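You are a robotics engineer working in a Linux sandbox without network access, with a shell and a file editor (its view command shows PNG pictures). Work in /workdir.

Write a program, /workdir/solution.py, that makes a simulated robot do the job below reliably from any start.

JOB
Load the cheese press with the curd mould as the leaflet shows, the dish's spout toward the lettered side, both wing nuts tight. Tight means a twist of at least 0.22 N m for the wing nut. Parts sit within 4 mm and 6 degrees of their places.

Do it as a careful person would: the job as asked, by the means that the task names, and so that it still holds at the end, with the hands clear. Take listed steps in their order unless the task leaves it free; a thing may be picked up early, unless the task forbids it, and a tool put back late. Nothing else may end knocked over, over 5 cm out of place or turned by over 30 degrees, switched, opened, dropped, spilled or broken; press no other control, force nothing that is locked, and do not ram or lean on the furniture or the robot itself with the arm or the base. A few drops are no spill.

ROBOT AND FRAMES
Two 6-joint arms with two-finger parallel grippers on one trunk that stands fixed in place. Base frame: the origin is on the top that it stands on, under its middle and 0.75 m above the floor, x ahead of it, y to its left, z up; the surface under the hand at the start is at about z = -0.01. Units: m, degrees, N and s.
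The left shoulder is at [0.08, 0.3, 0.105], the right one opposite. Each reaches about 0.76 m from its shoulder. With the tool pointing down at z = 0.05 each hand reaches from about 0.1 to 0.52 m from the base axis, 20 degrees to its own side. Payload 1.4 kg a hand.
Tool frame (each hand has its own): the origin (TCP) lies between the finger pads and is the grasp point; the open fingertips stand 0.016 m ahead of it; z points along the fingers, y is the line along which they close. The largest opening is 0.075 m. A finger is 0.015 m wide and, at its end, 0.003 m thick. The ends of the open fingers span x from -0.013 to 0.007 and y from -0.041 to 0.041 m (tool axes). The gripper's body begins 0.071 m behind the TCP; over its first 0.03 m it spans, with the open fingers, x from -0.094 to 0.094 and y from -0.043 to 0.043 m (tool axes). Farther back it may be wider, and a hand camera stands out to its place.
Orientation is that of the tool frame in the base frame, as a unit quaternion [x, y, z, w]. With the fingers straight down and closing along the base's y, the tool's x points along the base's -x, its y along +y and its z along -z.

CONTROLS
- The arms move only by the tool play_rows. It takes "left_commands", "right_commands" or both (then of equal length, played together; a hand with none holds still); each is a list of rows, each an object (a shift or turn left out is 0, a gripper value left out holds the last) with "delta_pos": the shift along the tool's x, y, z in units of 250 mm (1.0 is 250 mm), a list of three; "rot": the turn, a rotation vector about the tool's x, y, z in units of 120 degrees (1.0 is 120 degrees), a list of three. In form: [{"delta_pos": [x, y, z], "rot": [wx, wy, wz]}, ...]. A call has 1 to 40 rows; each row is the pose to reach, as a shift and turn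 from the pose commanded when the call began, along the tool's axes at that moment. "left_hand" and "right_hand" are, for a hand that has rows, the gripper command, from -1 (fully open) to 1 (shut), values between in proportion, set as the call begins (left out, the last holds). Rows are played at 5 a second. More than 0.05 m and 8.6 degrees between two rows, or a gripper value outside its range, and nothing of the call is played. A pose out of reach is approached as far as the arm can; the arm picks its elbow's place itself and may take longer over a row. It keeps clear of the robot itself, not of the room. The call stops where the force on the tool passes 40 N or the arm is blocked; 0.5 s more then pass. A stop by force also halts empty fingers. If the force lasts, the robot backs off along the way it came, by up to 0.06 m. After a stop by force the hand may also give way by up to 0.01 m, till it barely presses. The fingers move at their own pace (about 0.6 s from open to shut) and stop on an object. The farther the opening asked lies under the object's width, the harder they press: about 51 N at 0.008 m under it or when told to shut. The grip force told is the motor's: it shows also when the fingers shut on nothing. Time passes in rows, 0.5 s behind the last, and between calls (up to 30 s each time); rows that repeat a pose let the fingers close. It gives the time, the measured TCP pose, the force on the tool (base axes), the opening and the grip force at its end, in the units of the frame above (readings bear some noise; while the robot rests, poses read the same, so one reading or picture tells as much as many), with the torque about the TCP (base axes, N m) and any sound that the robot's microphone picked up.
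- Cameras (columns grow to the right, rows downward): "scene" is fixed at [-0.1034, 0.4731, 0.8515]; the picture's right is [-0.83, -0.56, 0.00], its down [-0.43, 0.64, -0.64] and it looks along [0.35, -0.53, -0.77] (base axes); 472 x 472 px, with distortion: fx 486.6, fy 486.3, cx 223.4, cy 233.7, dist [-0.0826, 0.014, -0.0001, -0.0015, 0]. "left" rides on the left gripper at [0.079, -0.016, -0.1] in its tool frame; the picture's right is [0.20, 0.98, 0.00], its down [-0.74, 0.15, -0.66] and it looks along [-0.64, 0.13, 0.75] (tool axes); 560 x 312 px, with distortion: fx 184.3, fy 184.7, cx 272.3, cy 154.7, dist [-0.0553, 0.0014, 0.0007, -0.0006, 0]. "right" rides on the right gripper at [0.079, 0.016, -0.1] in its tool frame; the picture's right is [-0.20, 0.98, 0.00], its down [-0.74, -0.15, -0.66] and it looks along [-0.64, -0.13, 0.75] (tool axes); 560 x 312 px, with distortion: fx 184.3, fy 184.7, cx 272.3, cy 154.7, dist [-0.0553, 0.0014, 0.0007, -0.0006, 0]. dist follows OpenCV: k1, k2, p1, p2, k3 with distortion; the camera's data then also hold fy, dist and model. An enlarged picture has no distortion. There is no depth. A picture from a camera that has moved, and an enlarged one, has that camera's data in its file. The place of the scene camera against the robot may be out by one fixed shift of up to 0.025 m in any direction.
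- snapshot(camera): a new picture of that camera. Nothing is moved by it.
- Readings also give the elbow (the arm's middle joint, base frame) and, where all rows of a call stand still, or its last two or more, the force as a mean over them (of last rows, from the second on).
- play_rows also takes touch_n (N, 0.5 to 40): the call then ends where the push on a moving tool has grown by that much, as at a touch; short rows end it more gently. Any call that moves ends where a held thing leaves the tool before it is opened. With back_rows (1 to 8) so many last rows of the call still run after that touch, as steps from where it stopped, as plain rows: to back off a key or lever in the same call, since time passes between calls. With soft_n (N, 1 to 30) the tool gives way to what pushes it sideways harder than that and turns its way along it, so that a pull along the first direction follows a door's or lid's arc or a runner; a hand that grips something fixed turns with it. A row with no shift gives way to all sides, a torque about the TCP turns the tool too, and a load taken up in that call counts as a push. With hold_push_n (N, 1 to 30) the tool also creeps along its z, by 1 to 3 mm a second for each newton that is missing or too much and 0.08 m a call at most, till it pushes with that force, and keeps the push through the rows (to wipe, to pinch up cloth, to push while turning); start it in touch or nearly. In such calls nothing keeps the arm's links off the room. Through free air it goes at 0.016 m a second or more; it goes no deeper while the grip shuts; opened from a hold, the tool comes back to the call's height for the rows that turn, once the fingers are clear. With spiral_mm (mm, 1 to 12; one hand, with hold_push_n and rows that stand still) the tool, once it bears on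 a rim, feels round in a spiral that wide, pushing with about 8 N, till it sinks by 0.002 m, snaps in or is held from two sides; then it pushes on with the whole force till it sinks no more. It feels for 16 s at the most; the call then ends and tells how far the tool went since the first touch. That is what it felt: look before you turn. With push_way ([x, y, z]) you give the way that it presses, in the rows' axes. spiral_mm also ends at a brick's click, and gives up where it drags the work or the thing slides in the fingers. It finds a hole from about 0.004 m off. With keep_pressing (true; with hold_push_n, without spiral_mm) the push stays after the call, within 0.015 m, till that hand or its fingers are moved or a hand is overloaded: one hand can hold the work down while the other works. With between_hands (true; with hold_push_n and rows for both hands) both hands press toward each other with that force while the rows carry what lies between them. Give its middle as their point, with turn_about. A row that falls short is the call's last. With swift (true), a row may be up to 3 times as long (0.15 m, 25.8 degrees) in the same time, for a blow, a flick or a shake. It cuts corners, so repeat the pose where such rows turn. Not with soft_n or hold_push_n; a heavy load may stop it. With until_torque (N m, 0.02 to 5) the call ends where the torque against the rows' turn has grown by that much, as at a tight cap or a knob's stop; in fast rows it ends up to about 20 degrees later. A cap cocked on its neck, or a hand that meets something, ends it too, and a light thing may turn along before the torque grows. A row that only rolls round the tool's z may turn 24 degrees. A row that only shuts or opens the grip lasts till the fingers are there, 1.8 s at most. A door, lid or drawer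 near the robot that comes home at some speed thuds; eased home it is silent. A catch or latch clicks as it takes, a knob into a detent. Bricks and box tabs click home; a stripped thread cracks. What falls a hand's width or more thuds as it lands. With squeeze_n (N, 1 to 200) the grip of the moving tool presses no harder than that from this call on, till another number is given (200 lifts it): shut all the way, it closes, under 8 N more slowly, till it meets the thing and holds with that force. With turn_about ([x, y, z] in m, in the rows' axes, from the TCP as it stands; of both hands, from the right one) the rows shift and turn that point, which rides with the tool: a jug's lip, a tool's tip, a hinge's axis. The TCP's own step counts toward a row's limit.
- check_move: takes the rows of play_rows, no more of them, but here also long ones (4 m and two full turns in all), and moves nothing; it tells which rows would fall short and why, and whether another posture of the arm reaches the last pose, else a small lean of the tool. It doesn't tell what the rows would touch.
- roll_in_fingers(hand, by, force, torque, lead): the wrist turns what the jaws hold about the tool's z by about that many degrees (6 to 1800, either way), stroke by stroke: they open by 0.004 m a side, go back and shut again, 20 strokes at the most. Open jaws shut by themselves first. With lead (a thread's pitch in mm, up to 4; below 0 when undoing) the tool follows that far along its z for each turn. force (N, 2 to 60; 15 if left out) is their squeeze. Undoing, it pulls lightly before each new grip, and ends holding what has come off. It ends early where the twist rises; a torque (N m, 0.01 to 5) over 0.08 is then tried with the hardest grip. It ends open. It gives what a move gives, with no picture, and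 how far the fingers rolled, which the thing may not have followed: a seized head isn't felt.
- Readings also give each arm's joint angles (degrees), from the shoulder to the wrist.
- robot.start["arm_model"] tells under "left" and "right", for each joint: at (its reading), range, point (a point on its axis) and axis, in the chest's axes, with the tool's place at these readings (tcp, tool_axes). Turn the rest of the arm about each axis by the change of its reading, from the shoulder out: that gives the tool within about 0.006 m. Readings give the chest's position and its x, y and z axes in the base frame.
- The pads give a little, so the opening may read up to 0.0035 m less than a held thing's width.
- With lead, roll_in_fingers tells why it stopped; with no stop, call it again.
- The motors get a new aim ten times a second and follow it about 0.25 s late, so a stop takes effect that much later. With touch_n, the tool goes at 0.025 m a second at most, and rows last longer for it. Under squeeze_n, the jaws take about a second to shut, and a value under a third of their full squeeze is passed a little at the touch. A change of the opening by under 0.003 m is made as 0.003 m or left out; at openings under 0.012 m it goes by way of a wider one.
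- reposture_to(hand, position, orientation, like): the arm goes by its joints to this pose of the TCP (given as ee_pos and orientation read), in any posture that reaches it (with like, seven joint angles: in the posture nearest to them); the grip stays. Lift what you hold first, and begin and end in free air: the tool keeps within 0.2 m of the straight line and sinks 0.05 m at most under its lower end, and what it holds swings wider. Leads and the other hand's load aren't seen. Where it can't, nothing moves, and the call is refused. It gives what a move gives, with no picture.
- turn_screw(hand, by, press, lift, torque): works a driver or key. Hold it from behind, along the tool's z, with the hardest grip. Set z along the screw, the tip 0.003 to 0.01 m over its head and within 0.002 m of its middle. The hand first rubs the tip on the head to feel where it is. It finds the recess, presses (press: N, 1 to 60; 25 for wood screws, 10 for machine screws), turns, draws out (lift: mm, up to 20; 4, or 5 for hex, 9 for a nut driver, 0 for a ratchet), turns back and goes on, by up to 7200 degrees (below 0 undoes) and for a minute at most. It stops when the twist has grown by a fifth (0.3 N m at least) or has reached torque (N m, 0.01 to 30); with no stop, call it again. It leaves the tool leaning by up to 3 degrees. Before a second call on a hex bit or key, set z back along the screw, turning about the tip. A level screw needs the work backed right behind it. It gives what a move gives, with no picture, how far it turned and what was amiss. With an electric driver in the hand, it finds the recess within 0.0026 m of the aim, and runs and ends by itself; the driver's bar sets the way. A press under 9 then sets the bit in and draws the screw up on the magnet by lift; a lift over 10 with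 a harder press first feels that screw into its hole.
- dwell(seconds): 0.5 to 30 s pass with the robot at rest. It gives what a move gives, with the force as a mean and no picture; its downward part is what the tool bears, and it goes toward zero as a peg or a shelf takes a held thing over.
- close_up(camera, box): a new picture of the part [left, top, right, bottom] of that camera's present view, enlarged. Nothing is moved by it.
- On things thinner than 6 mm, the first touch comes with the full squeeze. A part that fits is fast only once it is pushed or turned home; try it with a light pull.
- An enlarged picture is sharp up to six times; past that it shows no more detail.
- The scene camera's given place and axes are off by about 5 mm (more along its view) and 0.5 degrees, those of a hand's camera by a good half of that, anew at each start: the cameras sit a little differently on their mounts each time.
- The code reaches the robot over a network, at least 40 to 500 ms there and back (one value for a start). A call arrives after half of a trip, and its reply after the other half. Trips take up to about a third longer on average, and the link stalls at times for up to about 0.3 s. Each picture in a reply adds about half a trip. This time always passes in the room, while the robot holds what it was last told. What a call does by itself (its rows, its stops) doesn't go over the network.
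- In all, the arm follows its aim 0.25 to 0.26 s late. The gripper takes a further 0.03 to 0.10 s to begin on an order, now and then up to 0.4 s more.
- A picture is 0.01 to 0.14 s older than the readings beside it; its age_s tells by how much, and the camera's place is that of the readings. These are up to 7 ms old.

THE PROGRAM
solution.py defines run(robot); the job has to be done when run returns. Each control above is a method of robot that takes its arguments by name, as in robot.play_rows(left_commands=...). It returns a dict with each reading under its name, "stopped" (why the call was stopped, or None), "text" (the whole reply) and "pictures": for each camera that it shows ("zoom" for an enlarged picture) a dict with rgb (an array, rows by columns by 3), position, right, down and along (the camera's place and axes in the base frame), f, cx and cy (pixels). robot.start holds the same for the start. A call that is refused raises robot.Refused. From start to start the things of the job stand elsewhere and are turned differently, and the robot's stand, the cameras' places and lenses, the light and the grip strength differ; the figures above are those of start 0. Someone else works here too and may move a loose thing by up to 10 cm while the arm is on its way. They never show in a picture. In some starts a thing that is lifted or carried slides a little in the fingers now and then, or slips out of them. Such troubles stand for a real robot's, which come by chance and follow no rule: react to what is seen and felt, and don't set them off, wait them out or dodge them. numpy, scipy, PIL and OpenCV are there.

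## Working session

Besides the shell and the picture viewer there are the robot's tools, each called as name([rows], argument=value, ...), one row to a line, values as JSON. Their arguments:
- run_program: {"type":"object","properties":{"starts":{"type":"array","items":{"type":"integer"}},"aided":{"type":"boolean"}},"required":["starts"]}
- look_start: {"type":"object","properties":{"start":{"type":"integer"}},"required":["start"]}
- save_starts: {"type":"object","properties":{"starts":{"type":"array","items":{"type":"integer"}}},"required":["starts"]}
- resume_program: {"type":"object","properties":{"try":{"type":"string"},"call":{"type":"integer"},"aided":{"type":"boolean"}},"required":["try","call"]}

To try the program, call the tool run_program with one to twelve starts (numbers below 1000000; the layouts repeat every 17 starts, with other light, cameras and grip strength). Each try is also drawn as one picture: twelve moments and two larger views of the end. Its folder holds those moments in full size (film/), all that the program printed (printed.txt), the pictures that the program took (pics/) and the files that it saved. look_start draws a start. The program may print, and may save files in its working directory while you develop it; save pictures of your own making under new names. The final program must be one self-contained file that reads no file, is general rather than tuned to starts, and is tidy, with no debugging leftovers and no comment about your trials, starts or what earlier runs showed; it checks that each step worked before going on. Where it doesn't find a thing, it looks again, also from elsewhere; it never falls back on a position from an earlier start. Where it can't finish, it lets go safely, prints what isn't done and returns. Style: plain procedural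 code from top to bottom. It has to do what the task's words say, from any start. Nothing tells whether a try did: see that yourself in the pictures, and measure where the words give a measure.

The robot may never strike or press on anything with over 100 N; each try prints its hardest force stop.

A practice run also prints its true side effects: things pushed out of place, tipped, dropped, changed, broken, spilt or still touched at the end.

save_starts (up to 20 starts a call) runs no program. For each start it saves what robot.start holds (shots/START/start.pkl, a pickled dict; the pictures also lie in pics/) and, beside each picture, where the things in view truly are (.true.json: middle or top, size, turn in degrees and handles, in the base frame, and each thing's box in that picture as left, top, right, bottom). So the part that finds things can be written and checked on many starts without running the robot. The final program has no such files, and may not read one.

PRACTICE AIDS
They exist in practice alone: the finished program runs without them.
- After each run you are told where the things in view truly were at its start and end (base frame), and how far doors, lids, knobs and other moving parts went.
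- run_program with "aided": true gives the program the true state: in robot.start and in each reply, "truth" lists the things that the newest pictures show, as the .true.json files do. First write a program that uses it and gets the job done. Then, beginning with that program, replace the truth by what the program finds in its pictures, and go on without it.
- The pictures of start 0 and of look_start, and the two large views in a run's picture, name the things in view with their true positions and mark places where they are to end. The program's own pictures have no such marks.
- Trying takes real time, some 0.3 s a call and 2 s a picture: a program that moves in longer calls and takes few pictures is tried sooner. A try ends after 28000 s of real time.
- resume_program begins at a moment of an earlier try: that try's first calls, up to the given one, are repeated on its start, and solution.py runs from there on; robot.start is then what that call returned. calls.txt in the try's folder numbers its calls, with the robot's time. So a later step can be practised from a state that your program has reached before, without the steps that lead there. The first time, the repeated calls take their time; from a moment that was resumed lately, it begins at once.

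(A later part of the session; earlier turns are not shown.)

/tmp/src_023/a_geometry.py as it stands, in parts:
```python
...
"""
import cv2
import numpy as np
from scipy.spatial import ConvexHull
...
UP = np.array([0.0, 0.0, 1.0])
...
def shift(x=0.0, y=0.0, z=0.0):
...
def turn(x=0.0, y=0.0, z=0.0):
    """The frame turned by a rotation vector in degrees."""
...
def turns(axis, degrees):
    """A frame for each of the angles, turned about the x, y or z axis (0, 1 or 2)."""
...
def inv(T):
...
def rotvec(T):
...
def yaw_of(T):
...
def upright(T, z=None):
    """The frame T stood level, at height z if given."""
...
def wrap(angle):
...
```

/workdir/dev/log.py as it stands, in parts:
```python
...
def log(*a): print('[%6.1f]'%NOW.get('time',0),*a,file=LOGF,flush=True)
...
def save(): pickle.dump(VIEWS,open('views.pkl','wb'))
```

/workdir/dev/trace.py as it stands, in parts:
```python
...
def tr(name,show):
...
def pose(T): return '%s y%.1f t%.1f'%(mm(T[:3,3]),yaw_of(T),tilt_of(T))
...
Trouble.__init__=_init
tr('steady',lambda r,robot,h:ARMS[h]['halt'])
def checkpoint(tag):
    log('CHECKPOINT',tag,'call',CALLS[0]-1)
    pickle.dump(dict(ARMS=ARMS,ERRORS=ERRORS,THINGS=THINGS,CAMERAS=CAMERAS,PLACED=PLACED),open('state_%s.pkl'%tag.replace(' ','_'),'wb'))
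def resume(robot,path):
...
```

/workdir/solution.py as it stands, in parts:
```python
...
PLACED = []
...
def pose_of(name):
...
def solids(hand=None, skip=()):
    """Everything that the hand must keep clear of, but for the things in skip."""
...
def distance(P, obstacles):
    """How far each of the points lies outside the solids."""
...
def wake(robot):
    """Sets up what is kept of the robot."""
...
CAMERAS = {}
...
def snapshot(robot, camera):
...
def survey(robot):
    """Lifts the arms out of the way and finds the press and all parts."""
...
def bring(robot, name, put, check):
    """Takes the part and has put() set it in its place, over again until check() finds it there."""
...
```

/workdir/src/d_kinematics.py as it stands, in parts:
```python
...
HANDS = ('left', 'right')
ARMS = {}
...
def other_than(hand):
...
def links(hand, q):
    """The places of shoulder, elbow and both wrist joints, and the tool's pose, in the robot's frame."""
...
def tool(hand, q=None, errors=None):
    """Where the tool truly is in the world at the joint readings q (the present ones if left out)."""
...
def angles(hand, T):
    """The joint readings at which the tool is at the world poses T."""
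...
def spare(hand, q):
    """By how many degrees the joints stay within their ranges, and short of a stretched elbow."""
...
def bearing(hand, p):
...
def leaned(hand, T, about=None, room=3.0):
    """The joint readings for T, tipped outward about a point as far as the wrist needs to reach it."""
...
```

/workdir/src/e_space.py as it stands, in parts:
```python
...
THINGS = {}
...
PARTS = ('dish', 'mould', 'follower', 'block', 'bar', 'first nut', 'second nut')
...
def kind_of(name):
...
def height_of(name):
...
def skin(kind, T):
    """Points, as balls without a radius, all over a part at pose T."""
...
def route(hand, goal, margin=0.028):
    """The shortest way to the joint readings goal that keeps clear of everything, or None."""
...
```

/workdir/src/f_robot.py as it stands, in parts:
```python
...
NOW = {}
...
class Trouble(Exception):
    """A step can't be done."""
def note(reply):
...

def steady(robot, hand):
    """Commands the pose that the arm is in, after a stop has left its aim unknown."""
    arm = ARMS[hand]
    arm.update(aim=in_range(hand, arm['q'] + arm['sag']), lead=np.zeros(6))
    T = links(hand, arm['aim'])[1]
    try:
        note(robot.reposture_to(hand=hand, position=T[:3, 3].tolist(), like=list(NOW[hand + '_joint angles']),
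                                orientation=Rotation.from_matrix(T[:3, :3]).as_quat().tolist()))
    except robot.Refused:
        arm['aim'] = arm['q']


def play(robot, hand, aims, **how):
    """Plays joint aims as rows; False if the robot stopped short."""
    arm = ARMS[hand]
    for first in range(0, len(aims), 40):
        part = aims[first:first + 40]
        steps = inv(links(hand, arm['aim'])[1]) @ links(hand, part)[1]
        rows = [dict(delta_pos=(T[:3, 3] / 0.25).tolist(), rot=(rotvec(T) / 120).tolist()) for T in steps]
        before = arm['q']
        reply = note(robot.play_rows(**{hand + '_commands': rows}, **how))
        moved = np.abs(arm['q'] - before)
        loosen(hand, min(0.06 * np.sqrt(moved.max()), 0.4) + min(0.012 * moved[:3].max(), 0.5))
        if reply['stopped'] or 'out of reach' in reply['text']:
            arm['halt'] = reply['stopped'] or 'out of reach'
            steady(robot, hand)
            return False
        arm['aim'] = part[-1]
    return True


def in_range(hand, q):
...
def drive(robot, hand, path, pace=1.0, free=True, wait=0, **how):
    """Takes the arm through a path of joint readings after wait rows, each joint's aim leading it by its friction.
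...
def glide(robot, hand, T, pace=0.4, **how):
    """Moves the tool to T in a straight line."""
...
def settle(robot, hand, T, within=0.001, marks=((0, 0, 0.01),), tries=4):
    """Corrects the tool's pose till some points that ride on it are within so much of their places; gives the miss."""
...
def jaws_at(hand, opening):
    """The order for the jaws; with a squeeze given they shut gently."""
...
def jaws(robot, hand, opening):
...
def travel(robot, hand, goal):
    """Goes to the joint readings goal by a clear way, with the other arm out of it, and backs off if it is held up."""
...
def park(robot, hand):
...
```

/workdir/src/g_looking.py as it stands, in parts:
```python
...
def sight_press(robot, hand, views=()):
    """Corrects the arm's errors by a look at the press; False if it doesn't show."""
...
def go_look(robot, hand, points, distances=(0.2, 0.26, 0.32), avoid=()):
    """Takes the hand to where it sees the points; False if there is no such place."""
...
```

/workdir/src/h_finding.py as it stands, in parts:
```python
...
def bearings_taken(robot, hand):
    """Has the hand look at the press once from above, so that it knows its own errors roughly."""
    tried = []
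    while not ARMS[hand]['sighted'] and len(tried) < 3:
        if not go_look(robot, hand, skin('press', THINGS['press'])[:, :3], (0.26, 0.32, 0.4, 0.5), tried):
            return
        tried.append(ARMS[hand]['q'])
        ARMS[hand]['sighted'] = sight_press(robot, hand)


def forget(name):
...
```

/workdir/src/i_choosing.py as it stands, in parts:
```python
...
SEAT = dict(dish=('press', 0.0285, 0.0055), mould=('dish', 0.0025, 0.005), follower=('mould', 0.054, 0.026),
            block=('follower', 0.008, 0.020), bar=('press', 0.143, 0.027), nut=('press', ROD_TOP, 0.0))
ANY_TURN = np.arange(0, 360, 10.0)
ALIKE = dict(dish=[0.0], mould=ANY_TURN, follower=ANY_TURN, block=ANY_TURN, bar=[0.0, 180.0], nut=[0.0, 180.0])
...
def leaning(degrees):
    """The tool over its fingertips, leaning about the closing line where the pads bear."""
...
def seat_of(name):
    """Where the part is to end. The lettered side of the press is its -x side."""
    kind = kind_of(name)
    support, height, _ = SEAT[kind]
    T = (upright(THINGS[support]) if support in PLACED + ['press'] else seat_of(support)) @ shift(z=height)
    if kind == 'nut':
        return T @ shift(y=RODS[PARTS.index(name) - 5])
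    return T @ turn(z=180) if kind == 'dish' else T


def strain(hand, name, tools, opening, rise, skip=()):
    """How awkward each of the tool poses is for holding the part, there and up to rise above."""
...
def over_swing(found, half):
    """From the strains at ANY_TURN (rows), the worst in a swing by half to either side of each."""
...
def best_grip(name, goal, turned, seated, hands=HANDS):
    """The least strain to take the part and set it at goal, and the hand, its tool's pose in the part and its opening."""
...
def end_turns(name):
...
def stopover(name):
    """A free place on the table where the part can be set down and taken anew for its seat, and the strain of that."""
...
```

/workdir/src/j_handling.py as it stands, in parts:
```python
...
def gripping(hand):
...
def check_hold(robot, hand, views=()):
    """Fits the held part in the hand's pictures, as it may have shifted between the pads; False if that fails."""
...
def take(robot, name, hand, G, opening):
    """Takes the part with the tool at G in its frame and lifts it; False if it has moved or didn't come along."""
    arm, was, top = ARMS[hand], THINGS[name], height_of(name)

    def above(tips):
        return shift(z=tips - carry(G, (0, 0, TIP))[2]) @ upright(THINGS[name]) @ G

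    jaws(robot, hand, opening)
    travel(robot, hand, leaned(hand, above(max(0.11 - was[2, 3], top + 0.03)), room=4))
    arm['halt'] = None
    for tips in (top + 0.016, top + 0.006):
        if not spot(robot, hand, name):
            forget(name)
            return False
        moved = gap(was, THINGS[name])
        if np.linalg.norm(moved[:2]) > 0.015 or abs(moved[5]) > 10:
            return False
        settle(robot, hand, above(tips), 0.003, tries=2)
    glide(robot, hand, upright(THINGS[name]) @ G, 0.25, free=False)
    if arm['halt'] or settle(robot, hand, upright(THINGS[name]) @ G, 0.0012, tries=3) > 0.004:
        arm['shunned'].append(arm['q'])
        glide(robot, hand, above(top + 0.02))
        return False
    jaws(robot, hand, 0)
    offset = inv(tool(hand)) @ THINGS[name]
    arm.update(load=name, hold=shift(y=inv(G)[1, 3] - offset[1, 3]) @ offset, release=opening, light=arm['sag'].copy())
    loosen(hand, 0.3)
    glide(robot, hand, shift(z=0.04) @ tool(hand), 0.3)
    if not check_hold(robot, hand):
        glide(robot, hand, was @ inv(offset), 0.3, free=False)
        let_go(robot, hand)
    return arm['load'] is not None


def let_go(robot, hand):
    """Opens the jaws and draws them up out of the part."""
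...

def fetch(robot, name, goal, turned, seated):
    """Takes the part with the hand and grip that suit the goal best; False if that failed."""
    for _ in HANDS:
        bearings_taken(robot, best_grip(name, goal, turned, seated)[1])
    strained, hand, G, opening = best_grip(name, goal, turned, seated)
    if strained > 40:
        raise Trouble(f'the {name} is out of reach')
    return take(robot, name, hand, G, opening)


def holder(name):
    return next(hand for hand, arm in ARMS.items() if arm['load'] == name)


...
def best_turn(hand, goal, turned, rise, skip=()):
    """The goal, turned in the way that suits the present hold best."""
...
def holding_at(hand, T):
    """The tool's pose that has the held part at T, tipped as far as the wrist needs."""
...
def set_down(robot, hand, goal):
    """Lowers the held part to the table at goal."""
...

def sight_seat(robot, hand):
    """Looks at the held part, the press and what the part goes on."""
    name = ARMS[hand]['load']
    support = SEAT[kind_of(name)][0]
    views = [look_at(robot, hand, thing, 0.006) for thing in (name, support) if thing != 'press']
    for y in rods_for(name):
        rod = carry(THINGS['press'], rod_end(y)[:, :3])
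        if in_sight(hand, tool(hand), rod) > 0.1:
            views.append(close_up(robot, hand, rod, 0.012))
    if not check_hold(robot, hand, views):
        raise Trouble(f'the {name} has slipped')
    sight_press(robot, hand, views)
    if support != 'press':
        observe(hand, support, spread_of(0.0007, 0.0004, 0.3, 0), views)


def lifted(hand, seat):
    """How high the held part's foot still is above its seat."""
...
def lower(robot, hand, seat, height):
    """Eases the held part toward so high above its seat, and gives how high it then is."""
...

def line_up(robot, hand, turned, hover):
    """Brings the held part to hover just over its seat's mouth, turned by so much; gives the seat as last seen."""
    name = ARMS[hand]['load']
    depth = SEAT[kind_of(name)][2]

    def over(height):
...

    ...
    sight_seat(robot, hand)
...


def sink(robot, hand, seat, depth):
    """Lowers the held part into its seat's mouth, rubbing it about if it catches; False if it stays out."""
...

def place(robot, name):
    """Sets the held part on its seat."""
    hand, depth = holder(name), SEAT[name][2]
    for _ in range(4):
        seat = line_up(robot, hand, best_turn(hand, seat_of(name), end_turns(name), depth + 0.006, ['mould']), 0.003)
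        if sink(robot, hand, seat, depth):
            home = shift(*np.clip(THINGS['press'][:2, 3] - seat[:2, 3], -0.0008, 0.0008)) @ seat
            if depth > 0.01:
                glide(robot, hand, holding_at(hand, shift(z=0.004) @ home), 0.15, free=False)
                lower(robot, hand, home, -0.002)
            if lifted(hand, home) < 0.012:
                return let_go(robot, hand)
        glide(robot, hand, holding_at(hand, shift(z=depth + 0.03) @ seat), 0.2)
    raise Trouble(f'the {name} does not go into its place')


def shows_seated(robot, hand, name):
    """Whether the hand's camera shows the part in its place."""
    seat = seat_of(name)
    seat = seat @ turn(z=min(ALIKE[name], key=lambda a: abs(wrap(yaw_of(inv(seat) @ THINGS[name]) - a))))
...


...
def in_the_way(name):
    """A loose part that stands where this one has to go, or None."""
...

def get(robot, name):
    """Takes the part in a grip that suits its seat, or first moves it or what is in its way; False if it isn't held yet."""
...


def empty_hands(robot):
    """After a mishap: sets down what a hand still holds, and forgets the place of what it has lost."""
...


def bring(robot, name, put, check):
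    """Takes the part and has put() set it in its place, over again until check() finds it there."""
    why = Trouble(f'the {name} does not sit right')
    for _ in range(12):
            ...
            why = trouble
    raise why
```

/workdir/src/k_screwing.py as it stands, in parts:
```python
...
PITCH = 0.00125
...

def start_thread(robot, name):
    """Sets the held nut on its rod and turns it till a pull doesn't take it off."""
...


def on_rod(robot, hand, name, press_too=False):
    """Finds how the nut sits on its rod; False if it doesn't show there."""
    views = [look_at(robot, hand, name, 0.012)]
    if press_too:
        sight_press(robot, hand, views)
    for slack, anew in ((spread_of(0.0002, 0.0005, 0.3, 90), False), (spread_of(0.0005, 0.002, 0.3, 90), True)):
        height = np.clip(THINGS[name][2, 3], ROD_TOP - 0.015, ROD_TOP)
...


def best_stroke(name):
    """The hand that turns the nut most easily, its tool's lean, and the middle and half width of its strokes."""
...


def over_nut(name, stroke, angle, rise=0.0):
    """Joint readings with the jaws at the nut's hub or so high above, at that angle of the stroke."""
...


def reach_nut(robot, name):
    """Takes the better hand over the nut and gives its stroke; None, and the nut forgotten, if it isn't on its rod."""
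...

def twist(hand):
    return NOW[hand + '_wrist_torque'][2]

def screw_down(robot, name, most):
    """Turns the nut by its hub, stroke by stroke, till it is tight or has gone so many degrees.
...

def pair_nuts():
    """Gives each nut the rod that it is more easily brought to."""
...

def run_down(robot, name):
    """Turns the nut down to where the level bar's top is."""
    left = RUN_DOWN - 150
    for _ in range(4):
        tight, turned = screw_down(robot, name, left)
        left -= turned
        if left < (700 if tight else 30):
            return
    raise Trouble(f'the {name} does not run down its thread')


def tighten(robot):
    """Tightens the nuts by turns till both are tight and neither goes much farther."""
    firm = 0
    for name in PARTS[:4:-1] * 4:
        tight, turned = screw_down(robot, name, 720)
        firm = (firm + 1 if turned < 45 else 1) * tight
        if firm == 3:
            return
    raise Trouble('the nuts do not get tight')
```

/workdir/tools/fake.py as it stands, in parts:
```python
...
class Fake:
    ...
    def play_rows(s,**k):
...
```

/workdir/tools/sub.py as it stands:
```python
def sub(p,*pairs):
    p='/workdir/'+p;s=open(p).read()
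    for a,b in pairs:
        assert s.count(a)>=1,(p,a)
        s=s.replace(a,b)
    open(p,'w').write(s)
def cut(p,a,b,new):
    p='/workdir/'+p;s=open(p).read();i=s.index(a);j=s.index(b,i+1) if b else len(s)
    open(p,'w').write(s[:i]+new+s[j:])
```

```bash
cd /workdir && cp -r src /tmp/src_ctx6 && python3 - <<'E'
import sys;sys.path.insert(0,'tools')
from sub import *
sub('src/f_robot.py',
('''def steady(robot, hand):
    """Commands the pose that the arm is in, after a stop has left its aim unknown."""
    arm = ARMS[hand]
    arm.update(aim=in_range(hand, arm['q'] + arm['sag']), lead=np.zeros(6))
''','''def steady(robot, hand, aim):
    """Gives the arm a known aim again, after a stop has reset it."""
    arm = ARMS[hand]
    arm.update(aim=in_range(hand, aim), lead=np.zeros(6))
'''),
('''def play(robot, hand, aims, **how):
''','''def rows_for(hand, aims):
    steps = inv(links(hand, ARMS[hand]['aim'])[1]) @ links(hand, aims)[1]
    return {hand + '_commands': [dict(delta_pos=(T[:3, 3] / 0.25).tolist(), rot=(rotvec(T) / 120).tolist()) for T in steps]}


def play(robot, hand, aims, **how):
'''),
('''        part = aims[first:first + 40]
        steps = inv(links(hand, arm['aim'])[1]) @ links(hand, part)[1]
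        rows = [dict(delta_pos=(T[:3, 3] / 0.25).tolist(), rot=(rotvec(T) / 120).tolist()) for T in steps]
        before = arm['q']
        reply = note(robot.play_rows(**{hand + '_commands': rows}, **how))
''','''        part, before = aims[first:first + 40], arm['q']
        reply = note(robot.play_rows(**rows_for(hand, part), **how))
'''),
('''            steady(robot, hand)
''','''            steady(robot, hand, arm['q'] + arm['sag'])
            steady(robot, other_than(hand), ARMS[other_than(hand)]['aim'])
'''))

sub('src/h_finding.py',
('''    tried = []
    while not ARMS[hand]['sighted'] and len(tried) < 3:
        if not go_look(robot, hand, skin('press', THINGS['press'])[:, :3], (0.26, 0.32, 0.4, 0.5), tried):
            return
        tried.append(ARMS[hand]['q'])
        ARMS[hand]['sighted'] = sight_press(robot, hand)
''','''    arm, tried = ARMS[hand], []
    while not arm['sighted'] and go_look(robot, hand, skin('press', THINGS['press'])[:, :3], (0.26, 0.32, 0.4, 0.5), tried):
        tried.append(arm['q'])
        arm['sighted'] = sight_press(robot, hand) or len(tried) == 3
    arm['sighted'] = True
'''))

sub('src/i_choosing.py',
('''    return T @ turn(z=180) if kind == 'dish' else T
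''','''    if kind in ('mould', 'follower'):
        return shift(*np.clip(THINGS['press'][:2, 3] - T[:2, 3], -0.0008, 0.0008)) @ T
    return T @ turn(z=180) if kind == 'dish' else T
'''))

sub('src/j_handling.py',
('''    jaws(robot, hand, opening)
    travel(robot, hand, leaned(hand, above(''','''    travel(robot, hand, leaned(hand, above('''),
('''        arm['shunned'].append(arm['q'])
        glide(robot, hand, above(top + 0.02))''','''        arm['shunned'].append(angles(hand, upright(THINGS[name]) @ G))
        glide(robot, hand, above(top + 0.02))'''),
('''    if not check_hold(robot, hand):
        glide(robot, hand, was @ inv(offset), 0.3, free=False)
        let_go(robot, hand)
    return arm['load'] is not None
''','''    if check_hold(robot, hand):
        return True
    if gripping(hand):
        glide(robot, hand, was @ inv(offset), 0.3, free=False)
        let_go(robot, hand)
    return False
'''),
('''def sight_seat(robot, hand):
    """Looks at the held part, the press and what the part goes on."""
''','''def sight_seat(robot, hand, press_too=True):
    """Looks at the held part, the press and what the part goes on."""
'''),
('''    sight_press(robot, hand, views)
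    if support != 'press':''','''    if press_too:
        sight_press(robot, hand, views)
    if support != 'press':'''),
('''def line_up(robot, hand, turned, hover):
    """Brings the held part to hover just over its seat's mouth, turned by so much; gives the seat as last seen."""
''','''def line_up(robot, hand, turned, hover, press_too=True):
    """Brings the held part to hover just over its seat's mouth, turned by so much; gives the seat as last seen.

    Without press_too, the press is looked at only from beside the seat, where the part hides less of it.
    """
'''),
('''        sight_seat(robot, hand)
        T = holding_at(hand, over(hover))''','''        sight_seat(robot, hand, press_too)
        T = holding_at(hand, over(hover))'''))
cut('src/j_handling.py','def fetch(','def holder(','')
cut('src/j_handling.py','def place(','def shows_seated(','''def place(robot, name):
    """Sets the held part on its seat, as near to the press's middle as that lets it go."""
    hand, depth = holder(name), SEAT[name][2]
    for attempt in range(4):
        turned = best_turn(hand, seat_of(name), end_turns(name), depth + 0.006, ['mould'])
        seat = line_up(robot, hand, turned, 0.004, name != 'bar' or attempt % 2 == 0)
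        if sink(robot, hand, seat, depth):
            home = shift(*THINGS['press'][:2, 3] - seat[:2, 3]) @ seat
            if depth > 0.01:
                glide(robot, hand, holding_at(hand, shift(z=0.006) @ home), 0.15, free=False)
                for height in (0.003, -0.001):
                    lower(robot, hand, home, height)
            if lifted(hand, home) < 0.012:
                return let_go(robot, hand)
        glide(robot, hand, holding_at(hand, shift(z=depth + 0.03) @ seat), 0.2)
    raise Trouble(f'the {name} does not go into its place')


''')
cut('src/j_handling.py','def get(','def empty_hands(','''def next_move(name):
    """The part to take next, which is this one or one in its way; its stopover, if it needs one; and the grip."""
    moved = in_the_way(name) or name
    grip = best_grip(name, seat_of(name), end_turns(name), True) if moved == name else [np.inf]
    strained, aside = stopover(moved) if grip[0] > 5.5 else (np.inf, None)
    if strained + 2.5 < grip[0]:
        grip = best_grip(moved, aside, ALIKE[kind_of(moved)], False)
    else:
        aside = None
    if grip[0] > 40:
        raise Trouble(f'the {moved} is out of reach')
    return moved, aside, grip[1:]


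def permitted(robot, hand, T):
    """Whether the robot, which keeps its own distance from itself, would bring the tool down to T with room to spare."""
    park(robot, other_than(hand))
    way = route(hand, leaned(hand, shift(z=0.1) @ T, room=4))
    if way is None:
        return False
    inward = shift(*-0.006 * turn(z=bearing(hand, T[:3, 3]))[:3, 0])
    path = np.vstack([way[::len(way) // 36 + 1], way[-1], leaned(hand, inward @ T)])
    return 'fall short' not in robot.check_move(**rows_for(hand, in_range(hand, path)))['text']


def get(robot, name):
    """Takes the part in a grip that suits its seat, or first moves it or what is in its way; False if it isn't held yet."""
    for _ in range(25):
        moved, aside, (hand, G, opening) = next_move(name)
        bearings_taken(robot, hand)
        jaws(robot, hand, opening)
        if permitted(robot, hand, THINGS[moved] @ G):
            taken = take(robot, moved, hand, G, opening)
            if taken and aside is not None:
                set_down(robot, hand, aside)
            return taken and aside is None
        ARMS[hand]['shunned'].append(angles(hand, THINGS[moved] @ G))
    raise Trouble(f'the {name} cannot be got at')


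''')

cut('src/k_screwing.py','BITE = ','def start_thread(','''BAR_TOP = SEAT['bar'][1] + height_of('bar')
CLEAR_OF_WINGS = 0.06
ASKEW = 32  # degrees by which the wings may stand off the jaws' faces while these grip the hub
# Twists in N m as read, with the wrist's friction of up to 0.15 in them.
SNUG, TIGHT, AMPLE = 0.25, 0.40, 0.50


''')
cut('src/k_screwing.py','def best_stroke(','def over_nut(','''def best_stroke(name, short):
    """The hand that turns the nut most easily, its tool's lean, and the middle and half width of its strokes.

    A short stroke begins square to two flats of the hub, best to those where the fingers come next to the wings.
    """
    leans, middles, choices = np.arange(-35, 36, 5.0), yaw_of(THINGS[name]) + ANY_TURN, []
    tools = shift(*seat_of(name)[:2, 3], THINGS[name][2, 3] + 0.006) @ turns(2, middles)[:, None] @ leaning(leans)
    for hand in HANDS:
        found = strain(hand, name, tools, CLEAR_OF_WINGS, 0.003, ['bar', 'press']) + (leans / 25) ** 2
        for half in (10, 20) if short else (40, 50, 60):
            poor = [{160: 0, 30: 1.5}.get((a + half) % 180, np.inf) if short else 0 for a in ANY_TURN]
            total = over_swing(found, half) - half / 5 + np.c_[poor]
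            m, n = np.unravel_index(np.argmin(total), total.shape)
            choices.append((total[m, n], hand, leans[n], middles[m], half))
    return min(choices)[1:]


''')
cut('src/k_screwing.py','def reach_nut(','def twist(','''def reach_nut(robot, name, short=False):
    """Takes the better hand over the nut and gives its stroke; None if the nut doesn't show on its rod."""
    bearings_taken(robot, best_stroke(name, short)[0])
    stroke = best_stroke(name, short)
    hand, half = stroke[0], stroke[3]
    jaws(robot, hand, CLEAR_OF_WINGS)
    for angle in (0, min(half, 30), -min(half, 30)):
        travel(robot, hand, over_nut(name, stroke, angle, 0.035))
        if on_rod(robot, hand, name, True):
            return stroke
    return None


''')
cut('src/k_screwing.py','def screw_down(','def pair_nuts(','''def leave_nut(robot, hand, name):
    jaws(robot, hand, CLEAR_OF_WINGS)
    on_rod(robot, hand, name)
    glide(robot, hand, shift(z=0.04) @ tool(hand))


def screw_down(robot, name, stroke, most):
    """Turns the nut by its hub, stroke by stroke, by so many degrees; True if it came to resist before."""
    hand, lean, middle, half = stroke

    def swung():
        return wrap(yaw_of(tool(hand) @ inv(leaning(lean))) - middle)

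    def wings():
        return yaw_of(THINGS[name]) - middle

    def swing(to, rise=0.0):
        return [over_nut(name, stroke, angle, rise) for angle in np.linspace(swung(), to, int(abs(to - swung()) / 7.2) + 2)[1:]]

    turned, snug, rise = 0.0, False, 0.03
    for _ in range(int(most / 50) + 5):
        were = wings()
        trailing = (were - half + ASKEW) % 180
        first = half if trailing < 195 - 2 * half else half + trailing - 180
        drive(robot, hand, swing(first, rise), 1.45, wait=3, **jaws_at(hand, CLEAR_OF_WINGS))
        if rise:
            glide(robot, hand, tool(hand, over_nut(name, stroke, first)), 0.25)
        seen, rise = on_rod(robot, hand, name), 0.0
        slip = wrap(2 * (wings() - were)) / 2
        turned -= slip
        if not seen or turned > most - 10:
            break
        if abs(slip) > 15:
            continue
        settle(robot, hand, tool(hand, over_nut(name, stroke, first)), 0.0025, tries=2)
        before, askew = swung(), wrap(2 * (wings() - swung())) / 2
        path = swing(max(-half, first - most + turned), -0.001)
        snug = not drive(robot, hand, path, 1.45, False, 5, until_torque=0.35, **jaws_at(hand, 0)) or twist(hand) > SNUG
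        # The shutting jaws square the nut to the nearest flats of its eight-sided hub.
        gone = before - swung() + (askew - np.copysign(22.5, askew)) * (ARMS[hand]['opening'] < 0.02)
        turned += gone
        THINGS[name] = THINGS[name] @ shift(z=-PITCH * gone / 360) @ turn(z=-gone)
        if snug or turned > most - 10:
            break
    leave_nut(robot, hand, name)
    return snug


''')
cut('src/k_screwing.py','def run_down(',None,'''def run_down(robot, name):
    """Turns the first nut down to the level bar's top, the second till it is snug; False if it isn't on its rod."""
    last, snug = name == PARTS[-1], False
    for _ in range(6):
        stroke = reach_nut(robot, name)
        if stroke is None:
            forget(name)
            return False
        left = 360 * (THINGS[name][2, 3] - BAR_TOP) / PITCH
        if left < 700 and snug or left < 400 and not last:
            return True
        snug = screw_down(robot, name, stroke, max(left, 0) + 700 if last else left - 150)
    raise Trouble(f'the {name} does not run down its thread')


def nip(robot, name):
    """Turns the nut on in short steps till it is amply tight or the stroke ends; gives the greatest twist."""
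    for _ in range(3):
        were = yaw_of(THINGS[name])
        stroke = reach_nut(robot, name, short=True)
        slip = wrap(2 * (yaw_of(THINGS[name]) - were)) / 2
        if stroke and abs(slip) < 7:
            break
    else:
        raise Trouble(f'the {name} does not show on its rod')
    hand, half, most = stroke[0], stroke[3], 0.0
    drive(robot, hand, [over_nut(name, stroke, slip + half, 0.03)])
    glide(robot, hand, tool(hand, over_nut(name, stroke, slip + half)), 0.25)
    on_rod(robot, hand, name)
    settle(robot, hand, tool(hand, over_nut(name, stroke, slip + half)), 0.002, tries=2)
    jaws(robot, hand, 0)
    for angle in range(half - 4, -half - 1, -4):
        drive(robot, hand, [over_nut(name, stroke, slip + angle, -0.001)], free=False)
        most = max(most, twist(hand))
        if most > AMPLE:
            break
    leave_nut(robot, hand, name)
    return most


def tighten(robot):
    """Tightens the nuts by turns, since each loads or eases the other, till three in a row were tight."""
    firm, why = 0, 'the nuts do not get tight'
    for name in PARTS[5:] * 8:
        try:
            most = nip(robot, name)
            stroke = most < SNUG and reach_nut(robot, name)
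            if stroke:
                screw_down(robot, name, stroke, 540)
        except Trouble as trouble:
            most, why = 0.0, trouble
        firm = firm + 1 if most > TIGHT else 0
        if firm == 3:
            return
    raise Trouble(why)
''')
sub('src/j_handling.py',("why = Trouble(f'the {name} does not sit right')","why = f'the {name} does not sit right'"),("    raise why","    raise Trouble(why)"))
E
cat > dev/nlib.py <<'E'
def nut_truth():
    return [(t['yaw'],t['tilt'],t['foot_top_z'][0]) for t in NOW.get('truth') or [] if t['name']=='wing nut' and t['centre'][2]>.05]
def W(h): return 'F%s M%s o%.1f'%(np.round(NOW[h+'_contact_force']),np.round(NOW[h+'_wrist_torque'],2),ARMS[h]['opening']*1e3)
tr('on_rod',lambda r,robot,h,n,*a:'%s %s %s'%(r,pose(inv(THINGS['press'])@THINGS[n]),nut_truth()))
tr('start_thread',lambda r,robot,n:'%s'%r)
tr('screw_down',lambda r,robot,n,s,most:'%s %s of %.0f'%(n,r,most))
tr('best_stroke',lambda r,n,short:'%s b%.0f mid %.0f half %.0f'%r)
tr('twist',lambda r,h:W(h))
tr('nip',lambda r,robot,n:'%s %.2f'%(n,r))
tr('permitted',lambda r,robot,h,T:'%s %s'%(h,r))
E
sed -i "s/tr('steady',lambda r,robot,h:/tr('steady',lambda r,robot,h,a:/" dev/trace.py
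grep -n "fetch\|RUN_DOWN\|BITE" src/*.py
```

```text
(no output)
```

```bash
cd /workdir && cat runs/024_*/log.txt | awk '/## stroke/{match($0,/ d-?[0-9]+/); d=substr($0,RSTART+2,RLENGTH-2); want=1; next} want && /fit_part/{n=split($0,a," "); s=a[n]; gsub(/\]/,"",s); if(s=="") s=a[n-1]; print int((d+100)/5)*5-100, s; want=0}' | sort -n | awk '{n[$1]++; s[$1]+=$2; q[$1]+=$2*$2} END{for(k in n) printf "%d n=%d mean %.1f sd %.1f\n",k,n[k],s[k]/n[k],sqrt(q[k]/n[k]-(s[k]/n[k])^2)}' | sort -n
```

```text
-50 n=4 mean 23.1 sd 0.7
-45 n=1 mean 23.7 sd 0.0
-40 n=1 mean 14.9 sd 0.0
-35 n=259 mean 16.0 sd 22.2
-30 n=4 mean 4.6 sd 3.5
-25 n=1 mean 3.2 sd 0.0
-5 n=1 mean -5.7 sd 0.0
20 n=1 mean 67.9 sd 0.0
25 n=1 mean 58.8 sd 0.0
30 n=1 mean 56.1 sd 0.0
35 n=138 mean -16.9 sd 6.5
40 n=61 mean -19.6 sd 4.6
```

```bash
cd /workdir && cat > src/z_run.py <<'E'


# ---------------------------------------------------------------- the job

def put_down_here(robot, hand):
    """Lowers what the hand holds straight down till it rests on something, and lets go."""
    name = ARMS[hand]['load']
    body, obstacles = skin(kind_of(name), pose_of(name))[:, :3], solids(skip=[name])
    drop = next(z for z in np.arange(0, 1, 0.002) if distance(body - z * UP, obstacles).min() <= 0)
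    glide(robot, hand, shift(z=-drop) @ tool(hand), 0.15, free=False)
    let_go(robot, hand)


def withdraw(robot):
    """Sets down what is still held and takes the hands clear."""
    with suppress(Trouble):
        empty_hands(robot)
    for hand in sorted(HANDS, key=lambda hand: ARMS[hand]['load'] is None):
        with suppress(Trouble):
            if ARMS[hand]['load']:
                put_down_here(robot, hand)
            park(robot, hand)


def run(robot):
    wake(robot)
    try:
        survey(robot)
        for name in PARTS[:5]:
            bring(robot, name, place, seated)
        pair_nuts()
        for name in PARTS[5:]:
            bring(robot, name, start_thread, run_down)
        tighten(robot)
    except Trouble as trouble:
        undone = [f'placing the {name}' for name in PARTS if name not in PLACED] + ['tightening the nuts']
        print(f'Stopped, because {trouble}. Not done: {", ".join(undone)}.')
    withdraw(robot)
E
python3 - <<'E'
import sys;sys.path.insert(0,'tools')
from sub import *
sub('src/a_geometry.py',('import cv2\n','from contextlib import suppress\n\nimport cv2\n'))
E
cat > dev/e9.py <<'E'
tr('bring',lambda r,robot,n,*a:checkpoint(n))
tr('tighten',lambda r,robot:'ALL DONE')
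_run=run
def run(robot):
    try: _run(robot);snapshot(robot,'scene')
    except Exception: log(traceback.format_exc())
    save()
E
python3 - <<'E'
import re
s=open('/workdir/dev/trace.py').read()
s=s.replace("CAMERAS=CAMERAS,PLACED","CAMERAS={k:dict(v,lab=v['lab'][...,:0],rgb=None) for k,v in CAMERAS.items()},PLACED")
open('/workdir/dev/trace.py','w').write(s)
E
tools/build.sh dev/log.py dev/trace.py dev/nlib.py dev/e9.py; cat tools/build.sh; grep -c "def run" solution.py; grep -n "CAMERAS\[" src/*.py | cut -c1-150; df -h /workdir | tail -1
```

```text
#!/bin/sh
# build.sh [dev files]: src without its run part, plus the dev files; without arguments the final program
cd /workdir
if [ $# -eq 0 ]; then cat src/*.py > solution.py; else cat src/[a-y]_*.py "$@" > solution.py; fi
python3 -m pyflakes solution.py 2>/dev/null | head; python3 -c "import ast;ast.parse(open('solution.py').read())"
2
src/g_looking.py:26:        CAMERAS[camera] = make_view(picture)
src/g_looking.py:28:        view = dict(CAMERAS[hand], T=inv(links(hand, arm['q'])[1]) @ CAMERAS[hand]['T'])
src/g_looking.py:40:    view = dict(view or CAMERAS[camera], camera=camera)
src/g_looking.py:42:        return dict(view, T=CAMERAS['scene']['T'], cover=screens(fixtures() + arm_beams('left') + arm_beams('right')))
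src/g_looking.py:192:    return min(options, key=lambda q: worth @ covered(screens(arm_beams(hand, q)), CAMERAS['scene']['T'][:3, 3], table)
src/h_finding.py:75:            CAMERAS['scene']['T'] = shift(z=-fit[2, 3]) @ CAMERAS['scene']['T']
src/h_finding.py:113:    close = HANDS[int(CAMERAS['scene']['T'][1, 3] < 0)]
src/j_handling.py:140:    view = dict(CAMERAS[hand], T=T @ arm['mount'])
/dev/vda        252G  6.9G   75G   9% /
```

```bash
cd /workdir && cat > tools/b.sh <<'E'
#!/bin/sh
cd /workdir; tools/build.sh src/z_run.py dev/log.py dev/trace.py dev/nlib.py ${1:-dev/e9.py}
E
chmod +x tools/b.sh; tools/b.sh; python3 -c "
import os;os.chdir('/tmp');exec(open('/workdir/solution.py').read());print('ok')"
```

```text
ok
```

run_program(starts=[1,5,11,16,17,20,23,30,32,27,25,24], aided=true)

```text
start 1: the program ran to its end; ended at 1274 s after 416 calls; force stops 0; side effects: none; picture: runs/027_start1/film.png
truly, at the start (base frame, m): whey dish middle [0.192, 0.458, 0.009], turned 132.0 degrees; curd mould middle [0.208, 0.275, 0.039], turned 108.0 degrees; follower plate middle [0.412, 0.059, 0.013], turned 13.0 degrees; pressure block middle [0.138, -0.126, 0.024], turned -136.0 degrees; press bar middle [0.431, -0.197, 0.008], turned 6.0 degrees; wing nut middle [0.443, 0.232, 0.011], turned -82.0 degrees; wing nut middle [0.606, -0.011, 0.011], turned -149.0 degrees; cheese press leaflet middle [0.653, 0.266, 0.132], turned -97.0 degrees
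truly, at the end (base frame, m): whey dish middle [0.316, 0.252, 0.037], turned -95.0 degrees; curd mould middle [0.33, 0.249, 0.07], turned 149.0 degrees; follower plate middle [0.331, 0.25, 0.098], turned 18.0 degrees; pressure block middle [0.331, 0.25, 0.117], turned -70.0 degrees; press bar middle [0.154, -0.011, 0.008], turned 77.0 degrees; wing nut middle [0.443, 0.232, 0.011], turned -82.0 degrees; wing nut middle [0.606, -0.011, 0.011], turned -149.0 degrees
Stopped, because the bar is out of reach. Not done: placing the bar, placing the first nut, placing the second nut, tightening the nuts.

start 5: the program ran to its end; ended at 853 s after 355 calls; force stops 0; side effects: none; picture: runs/027_start5/film.png
truly, at the start (base frame, m): whey dish middle [0.176, 0.524, 0.005], turned 10.0 degrees; curd mould middle [0.41, 0.303, 0.035], turned 160.0 degrees; follower plate middle [0.041, 0.109, 0.009], turned 34.0 degrees; pressure block middle [0.203, 0.071, 0.02], turned -91.0 degrees; press bar middle [0.337, -0.072, 0.004], turned 55.0 degrees; wing nut middle [0.145, 0.236, 0.006], turned -63.0 degrees; wing nut middle [0.348, 0.134, 0.006], turned 21.0 degrees; cheese press leaflet middle [0.611, 0.364, 0.127], turned -90.0 degrees
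truly, at the end (base frame, m): whey dish middle [0.263, 0.309, 0.033], turned -96.0 degrees; curd mould middle [0.279, 0.307, 0.066], turned -127.0 degrees; follower plate middle [0.278, 0.307, 0.094], turned 109.0 degrees; pressure block middle [0.278, 0.307, 0.113], turned -27.0 degrees; press bar middle [0.278, 0.308, 0.147], turned -97.0 degrees; wing nut middle [0.145, 0.236, 0.006], turned -63.0 degrees; wing nut middle [0.348, 0.134, 0.006], turned 21.0 degrees
Stopped, because the first nut is out of reach. Not done: placing the first nut, placing the second nut, tightening the nuts.

start 11: the program ran to its end; ended at 1847 s after 679 calls; force stops 0; side effects: none; picture: runs/027_start11/film.png
truly, at the start (base frame, m): whey dish middle [0.296, 0.28, 0.0], turned -126.0 degrees; curd mould middle [0.151, 0.051, 0.03], turned 113.0 degrees; follower plate middle [0.13, -0.117, 0.004], turned -88.0 degrees; pressure block middle [0.332, -0.166, 0.015], turned 48.0 degrees; press bar middle [0.465, -0.113, -0.001], turned 62.0 degrees; wing nut middle [0.208, -0.378, 0.002], turned -30.0 degrees; wing nut middle [0.265, -0.231, 0.002], turned 80.0 degrees; cheese press leaflet middle [0.662, 0.064, 0.123], turned -92.0 degrees
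truly, at the end (base frame, m): whey dish middle [0.289, 0.024, 0.028], turned -90.0 degrees; curd mould middle [0.304, 0.023, 0.061], turned 30.0 degrees; follower plate middle [0.304, 0.024, 0.089], turned 112.0 degrees; pressure block middle [0.304, 0.024, 0.108], turned 48.0 degrees; press bar middle [0.304, 0.024, 0.142], turned 90.0 degrees; wing nut middle [0.304, 0.118, 0.164], turned -150.0 degrees; wing nut middle [0.303, -0.072, 0.162], turned -69.0 degrees

start 16: the program ran to its end; ended at 1782 s after 676 calls; force stops 0; side effects: none; picture: runs/027_start16/film.png
truly, at the start (base frame, m): whey dish middle [0.235, 0.25, 0.007], turned 158.0 degrees; curd mould middle [0.464, 0.056, 0.037], turned 36.0 degrees; follower plate middle [0.442, -0.161, 0.011], turned 12.0 degrees; pressure block middle [0.135, 0.031, 0.022], turned 27.0 degrees; press bar middle [0.249, -0.243, 0.006], turned 167.0 degrees; wing nut middle [0.211, -0.008, 0.009], turned -73.0 degrees; cheese press leaflet middle [0.662, 0.053, 0.13], turned -87.0 degrees
truly, at the end (base frame, m): whey dish middle [0.288, 0.032, 0.035], turned -88.0 degrees; curd mould middle [0.303, 0.032, 0.068], turned -53.0 degrees; follower plate middle [0.303, 0.033, 0.096], turned 32.0 degrees; pressure block middle [0.302, 0.034, 0.115], turned 29.0 degrees; press bar middle [0.302, 0.034, 0.149], turned -89.0 degrees; wing nut middle [0.305, -0.062, 0.169], turned 154.0 degrees; wing nut middle [0.3, 0.128, 0.17], turned 74.0 degrees

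start 17: the program ran to its end; ended at 1841 s after 619 calls; force stops 0; side effects: none; picture: runs/027_start17/film.png
truly, at the start (base frame, m): whey dish middle [0.312, 0.274, 0.0], turned -94.0 degrees; curd mould middle [0.341, 0.089, 0.03], turned -20.0 degrees; follower plate middle [0.294, -0.221, 0.004], turned -179.0 degrees; pressure block middle [0.182, -0.227, 0.015], turned 88.0 degrees; press bar middle [0.294, -0.397, -0.001], turned -66.0 degrees; wing nut middle [0.372, -0.166, 0.002], turned 91.0 degrees; wing nut middle [0.414, -0.288, 0.002], turned 56.0 degrees; cheese press leaflet middle [0.563, -0.078, 0.123], turned -85.0 degrees
truly, at the end (base frame, m): whey dish middle [0.206, 0.009, 0.028], turned -90.0 degrees; curd mould middle [0.22, 0.01, 0.061], turned -42.0 degrees; follower plate middle [0.221, 0.011, 0.089], turned 152.0 degrees; pressure block middle [0.221, 0.011, 0.108], turned -71.0 degrees; press bar middle [0.22, 0.01, 0.142], turned -90.0 degrees; wing nut middle [0.222, -0.085, 0.163], turned 47.0 degrees; wing nut middle [0.22, 0.105, 0.163], turned 145.0 degrees

start 20: the program ran to its end; ended at 2547 s after 1340 calls; force stops 1, the hardest at 40 N; side effects: none; picture: runs/027_start20/film.png
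truly, at the start (base frame, m): whey dish middle [0.345, 0.063, 0.008], turned -79.0 degrees; curd mould middle [0.397, -0.259, 0.038], turned -1.0 degrees; follower plate middle [0.423, -0.554, 0.012], turned -107.0 degrees; pressure block middle [0.381, -0.451, 0.023], turned 60.0 degrees; press bar middle [0.029, -0.546, 0.007], turned -89.0 degrees; wing nut middle [0.367, -0.7, 0.01], turned 50.0 degrees; wing nut middle [0.182, -0.682, 0.01], turned 103.0 degrees
truly, at the end (base frame, m): whey dish middle [0.255, -0.288, 0.036], turned -89.0 degrees; curd mould middle [0.271, -0.288, 0.069], turned 58.0 degrees; follower plate middle [0.27, -0.288, 0.097], turned -66.0 degrees; pressure block middle [0.271, -0.289, 0.117], turned 143.0 degrees; press bar middle [0.269, -0.288, 0.151], turned 90.0 degrees; wing nut middle [0.27, -0.382, 0.173], turned -10.0 degrees; wing nut middle [0.269, -0.192, 0.169], turned -29.0 degrees
Stopped, because the second nut does not run down its thread. Not done: placing the second nut, tightening the nuts.

start 23: the program ran to its end; ended at 1642 s after 624 calls; force stops 0; side effects: none; picture: runs/027_start23/film.png
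truly, at the start (base frame, m): whey dish middle [0.147, -0.069, 0.007], turned -71.0 degrees; curd mould middle [0.38, 0.159, 0.037], turned 143.0 degrees; follower plate middle [0.306, -0.33, 0.011], turned -6.0 degrees; pressure block middle [0.411, -0.24, 0.022], turned -104.0 degrees; press bar middle [0.115, -0.509, 0.006], turned 43.0 degrees; wing nut middle [0.429, -0.129, 0.009], turned -135.0 degrees; wing nut middle [0.155, -0.194, 0.009], turned -38.0 degrees; cheese press leaflet middle [0.643, -0.129, 0.13], turned -103.0 degrees
truly, at the end (base frame, m): whey dish middle [0.286, -0.109, 0.035], turned -94.0 degrees; curd mould middle [0.302, -0.11, 0.068], turned 110.0 degrees; follower plate middle [0.301, -0.111, 0.096], turned 53.0 degrees; pressure block middle [0.301, -0.111, 0.115], turned -89.0 degrees; press bar middle [0.302, -0.112, 0.149], turned -95.0 degrees; wing nut middle [0.295, -0.205, 0.169], turned -134.0 degrees; wing nut middle [0.309, -0.016, 0.17], turned -89.0 degrees

start 30: the program ran to its end; ended at 2058 s after 763 calls; force stops 0; side effects: none; picture: runs/027_start30/film.png
truly, at the start (base frame, m): whey dish middle [0.331, 0.332, 0.003], turned -107.0 degrees; curd mould middle [0.161, 0.111, 0.033], turned -86.0 degrees; follower plate middle [0.465, 0.102, 0.007], turned 107.0 degrees; pressure block middle [0.43, -0.315, 0.018], turned -12.0 degrees; press bar middle [0.421, -0.119, 0.002], turned 95.0 degrees; wing nut middle [0.064, -0.147, 0.005], turned -165.0 degrees; wing nut middle [0.321, -0.222, 0.005], turned 47.0 degrees; cheese press leaflet middle [0.659, 0.11, 0.126], turned -89.0 degrees
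truly, at the end (base frame, m): whey dish middle [0.293, 0.036, 0.031], turned -88.0 degrees; curd mould middle [0.31, 0.038, 0.064], turned 162.0 degrees; follower plate middle [0.309, 0.037, 0.092], turned 139.0 degrees; pressure block middle [0.309, 0.037, 0.111], turned 99.0 degrees; press bar middle [0.308, 0.038, 0.145], turned 91.0 degrees; wing nut middle [0.306, 0.132, 0.165], turned -179.0 degrees; wing nut middle [0.311, -0.058, 0.166], turned -24.0 degrees

start 32: the program ran to its end; ended at 1643 s after 559 calls; force stops 0; side effects: none; picture: runs/027_start32/film.png
truly, at the start (base frame, m): whey dish middle [0.283, 0.343, 0.004], turned -28.0 degrees; curd mould middle [0.448, 0.205, 0.034], turned -88.0 degrees; follower plate middle [0.473, -0.035, 0.008], turned -94.0 degrees; pressure block middle [0.174, -0.14, 0.019], turned -104.0 degrees; press bar middle [0.479, -0.296, 0.003], turned 93.0 degrees; wing nut middle [0.46, 0.102, 0.005], turned -112.0 degrees; wing nut middle [0.269, -0.125, 0.005], turned 44.0 degrees; cheese press leaflet middle [0.692, 0.096, 0.127], turned -90.0 degrees
truly, at the end (base frame, m): whey dish middle [0.311, 0.07, 0.032], turned -91.0 degrees; curd mould middle [0.327, 0.07, 0.065], turned -141.0 degrees; follower plate middle [0.326, 0.07, 0.093], turned -25.0 degrees; pressure block middle [0.325, 0.071, 0.112], turned -95.0 degrees; press bar middle [0.325, 0.07, 0.146], turned -91.0 degrees; wing nut middle [0.327, 0.165, 0.166], turned -149.0 degrees; wing nut middle [0.325, -0.025, 0.167], turned 9.0 degrees

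start 27: the program ran to its end; ended at 1691 s after 646 calls; force stops 0; side effects: none; picture: runs/027_start27/film.png
truly, at the start (base frame, m): whey dish middle [0.211, 0.182, 0.003], turned 31.0 degrees; curd mould middle [0.435, 0.044, 0.033], turned 29.0 degrees; follower plate middle [0.094, -0.158, 0.007], turned -70.0 degrees; pressure block middle [0.201, -0.037, 0.018], turned -2.0 degrees; press bar middle [0.329, -0.345, 0.002], turned -83.0 degrees; wing nut middle [0.158, -0.314, 0.005], turned 110.0 degrees; wing nut middle [0.479, -0.12, 0.005], turned 137.0 degrees; cheese press leaflet middle [0.661, -0.038, 0.126], turned -98.0 degrees
truly, at the end (base frame, m): whey dish middle [0.284, -0.044, 0.031], turned -94.0 degrees; curd mould middle [0.299, -0.043, 0.064], turned 25.0 degrees; pressure block middle [0.3, -0.045, 0.111], turned -36.0 degrees; press bar middle [0.298, -0.043, 0.145], turned 86.0 degrees; wing nut middle [0.305, 0.051, 0.164], turned -83.0 degrees; wing nut middle [0.293, -0.139, 0.167], turned 161.0 degrees

start 25: the program ran to its end; ended at 1899 s after 628 calls; force stops 1, the hardest at 46 N; side effects: none; picture: runs/027_start25/film.png
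truly, at the start (base frame, m): whey dish middle [0.238, 0.382, 0.007], turned 161.0 degrees; curd mould middle [0.437, 0.265, 0.037], turned -158.0 degrees; follower plate middle [0.23, -0.205, 0.011], turned -38.0 degrees; pressure block middle [0.217, -0.102, 0.022], turned -134.0 degrees; press bar middle [0.425, -0.319, 0.006], turned 77.0 degrees; wing nut middle [0.19, -0.002, 0.008], turned -180.0 degrees; wing nut middle [0.303, -0.308, 0.008], turned -160.0 degrees; cheese press leaflet middle [0.661, 0.024, 0.129], turned -96.0 degrees
truly, at the end (base frame, m): whey dish middle [0.286, 0.079, 0.035], turned -90.0 degrees; curd mould middle [0.302, 0.078, 0.067], turned 158.0 degrees; follower plate middle [0.302, 0.078, 0.095], turned 52.0 degrees; pressure block middle [0.302, 0.079, 0.114], turned -116.0 degrees; press bar middle [0.301, 0.08, 0.148], turned 88.0 degrees; wing nut middle [0.304, 0.174, 0.169], turned -142.0 degrees; wing nut middle [0.299, -0.016, 0.169], turned 76.0 degrees

start 24: the program ran to its end; ended at 1640 s after 591 calls; force stops 0; side effects: none; picture: runs/027_start24/film.png
truly, at the start (base frame, m): whey dish middle [0.169, 0.162, 0.003], turned 117.0 degrees; curd mould middle [0.147, -0.024, 0.033], turned -171.0 degrees; follower plate middle [0.427, -0.233, 0.007], turned 83.0 degrees; pressure block middle [0.141, -0.406, 0.018], turned 8.0 degrees; press bar middle [0.517, -0.414, 0.002], turned 166.0 degrees; wing nut middle [0.106, -0.16, 0.005], turned -55.0 degrees; wing nut middle [0.174, -0.18, 0.005], turned -103.0 degrees; cheese press leaflet middle [0.629, -0.056, 0.126], turned -85.0 degrees
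truly, at the end (base frame, m): whey dish middle [0.293, -0.095, 0.031], turned -90.0 degrees; curd mould middle [0.309, -0.094, 0.064], turned -142.0 degrees; follower plate middle [0.31, -0.093, 0.092], turned 83.0 degrees; pressure block middle [0.31, -0.092, 0.111], turned 149.0 degrees; press bar middle [0.309, -0.093, 0.145], turned -87.0 degrees; wing nut middle [0.313, -0.188, 0.166], turned 74.0 degrees; wing nut middle [0.304, 0.001, 0.166], turned 45.0 degrees
```

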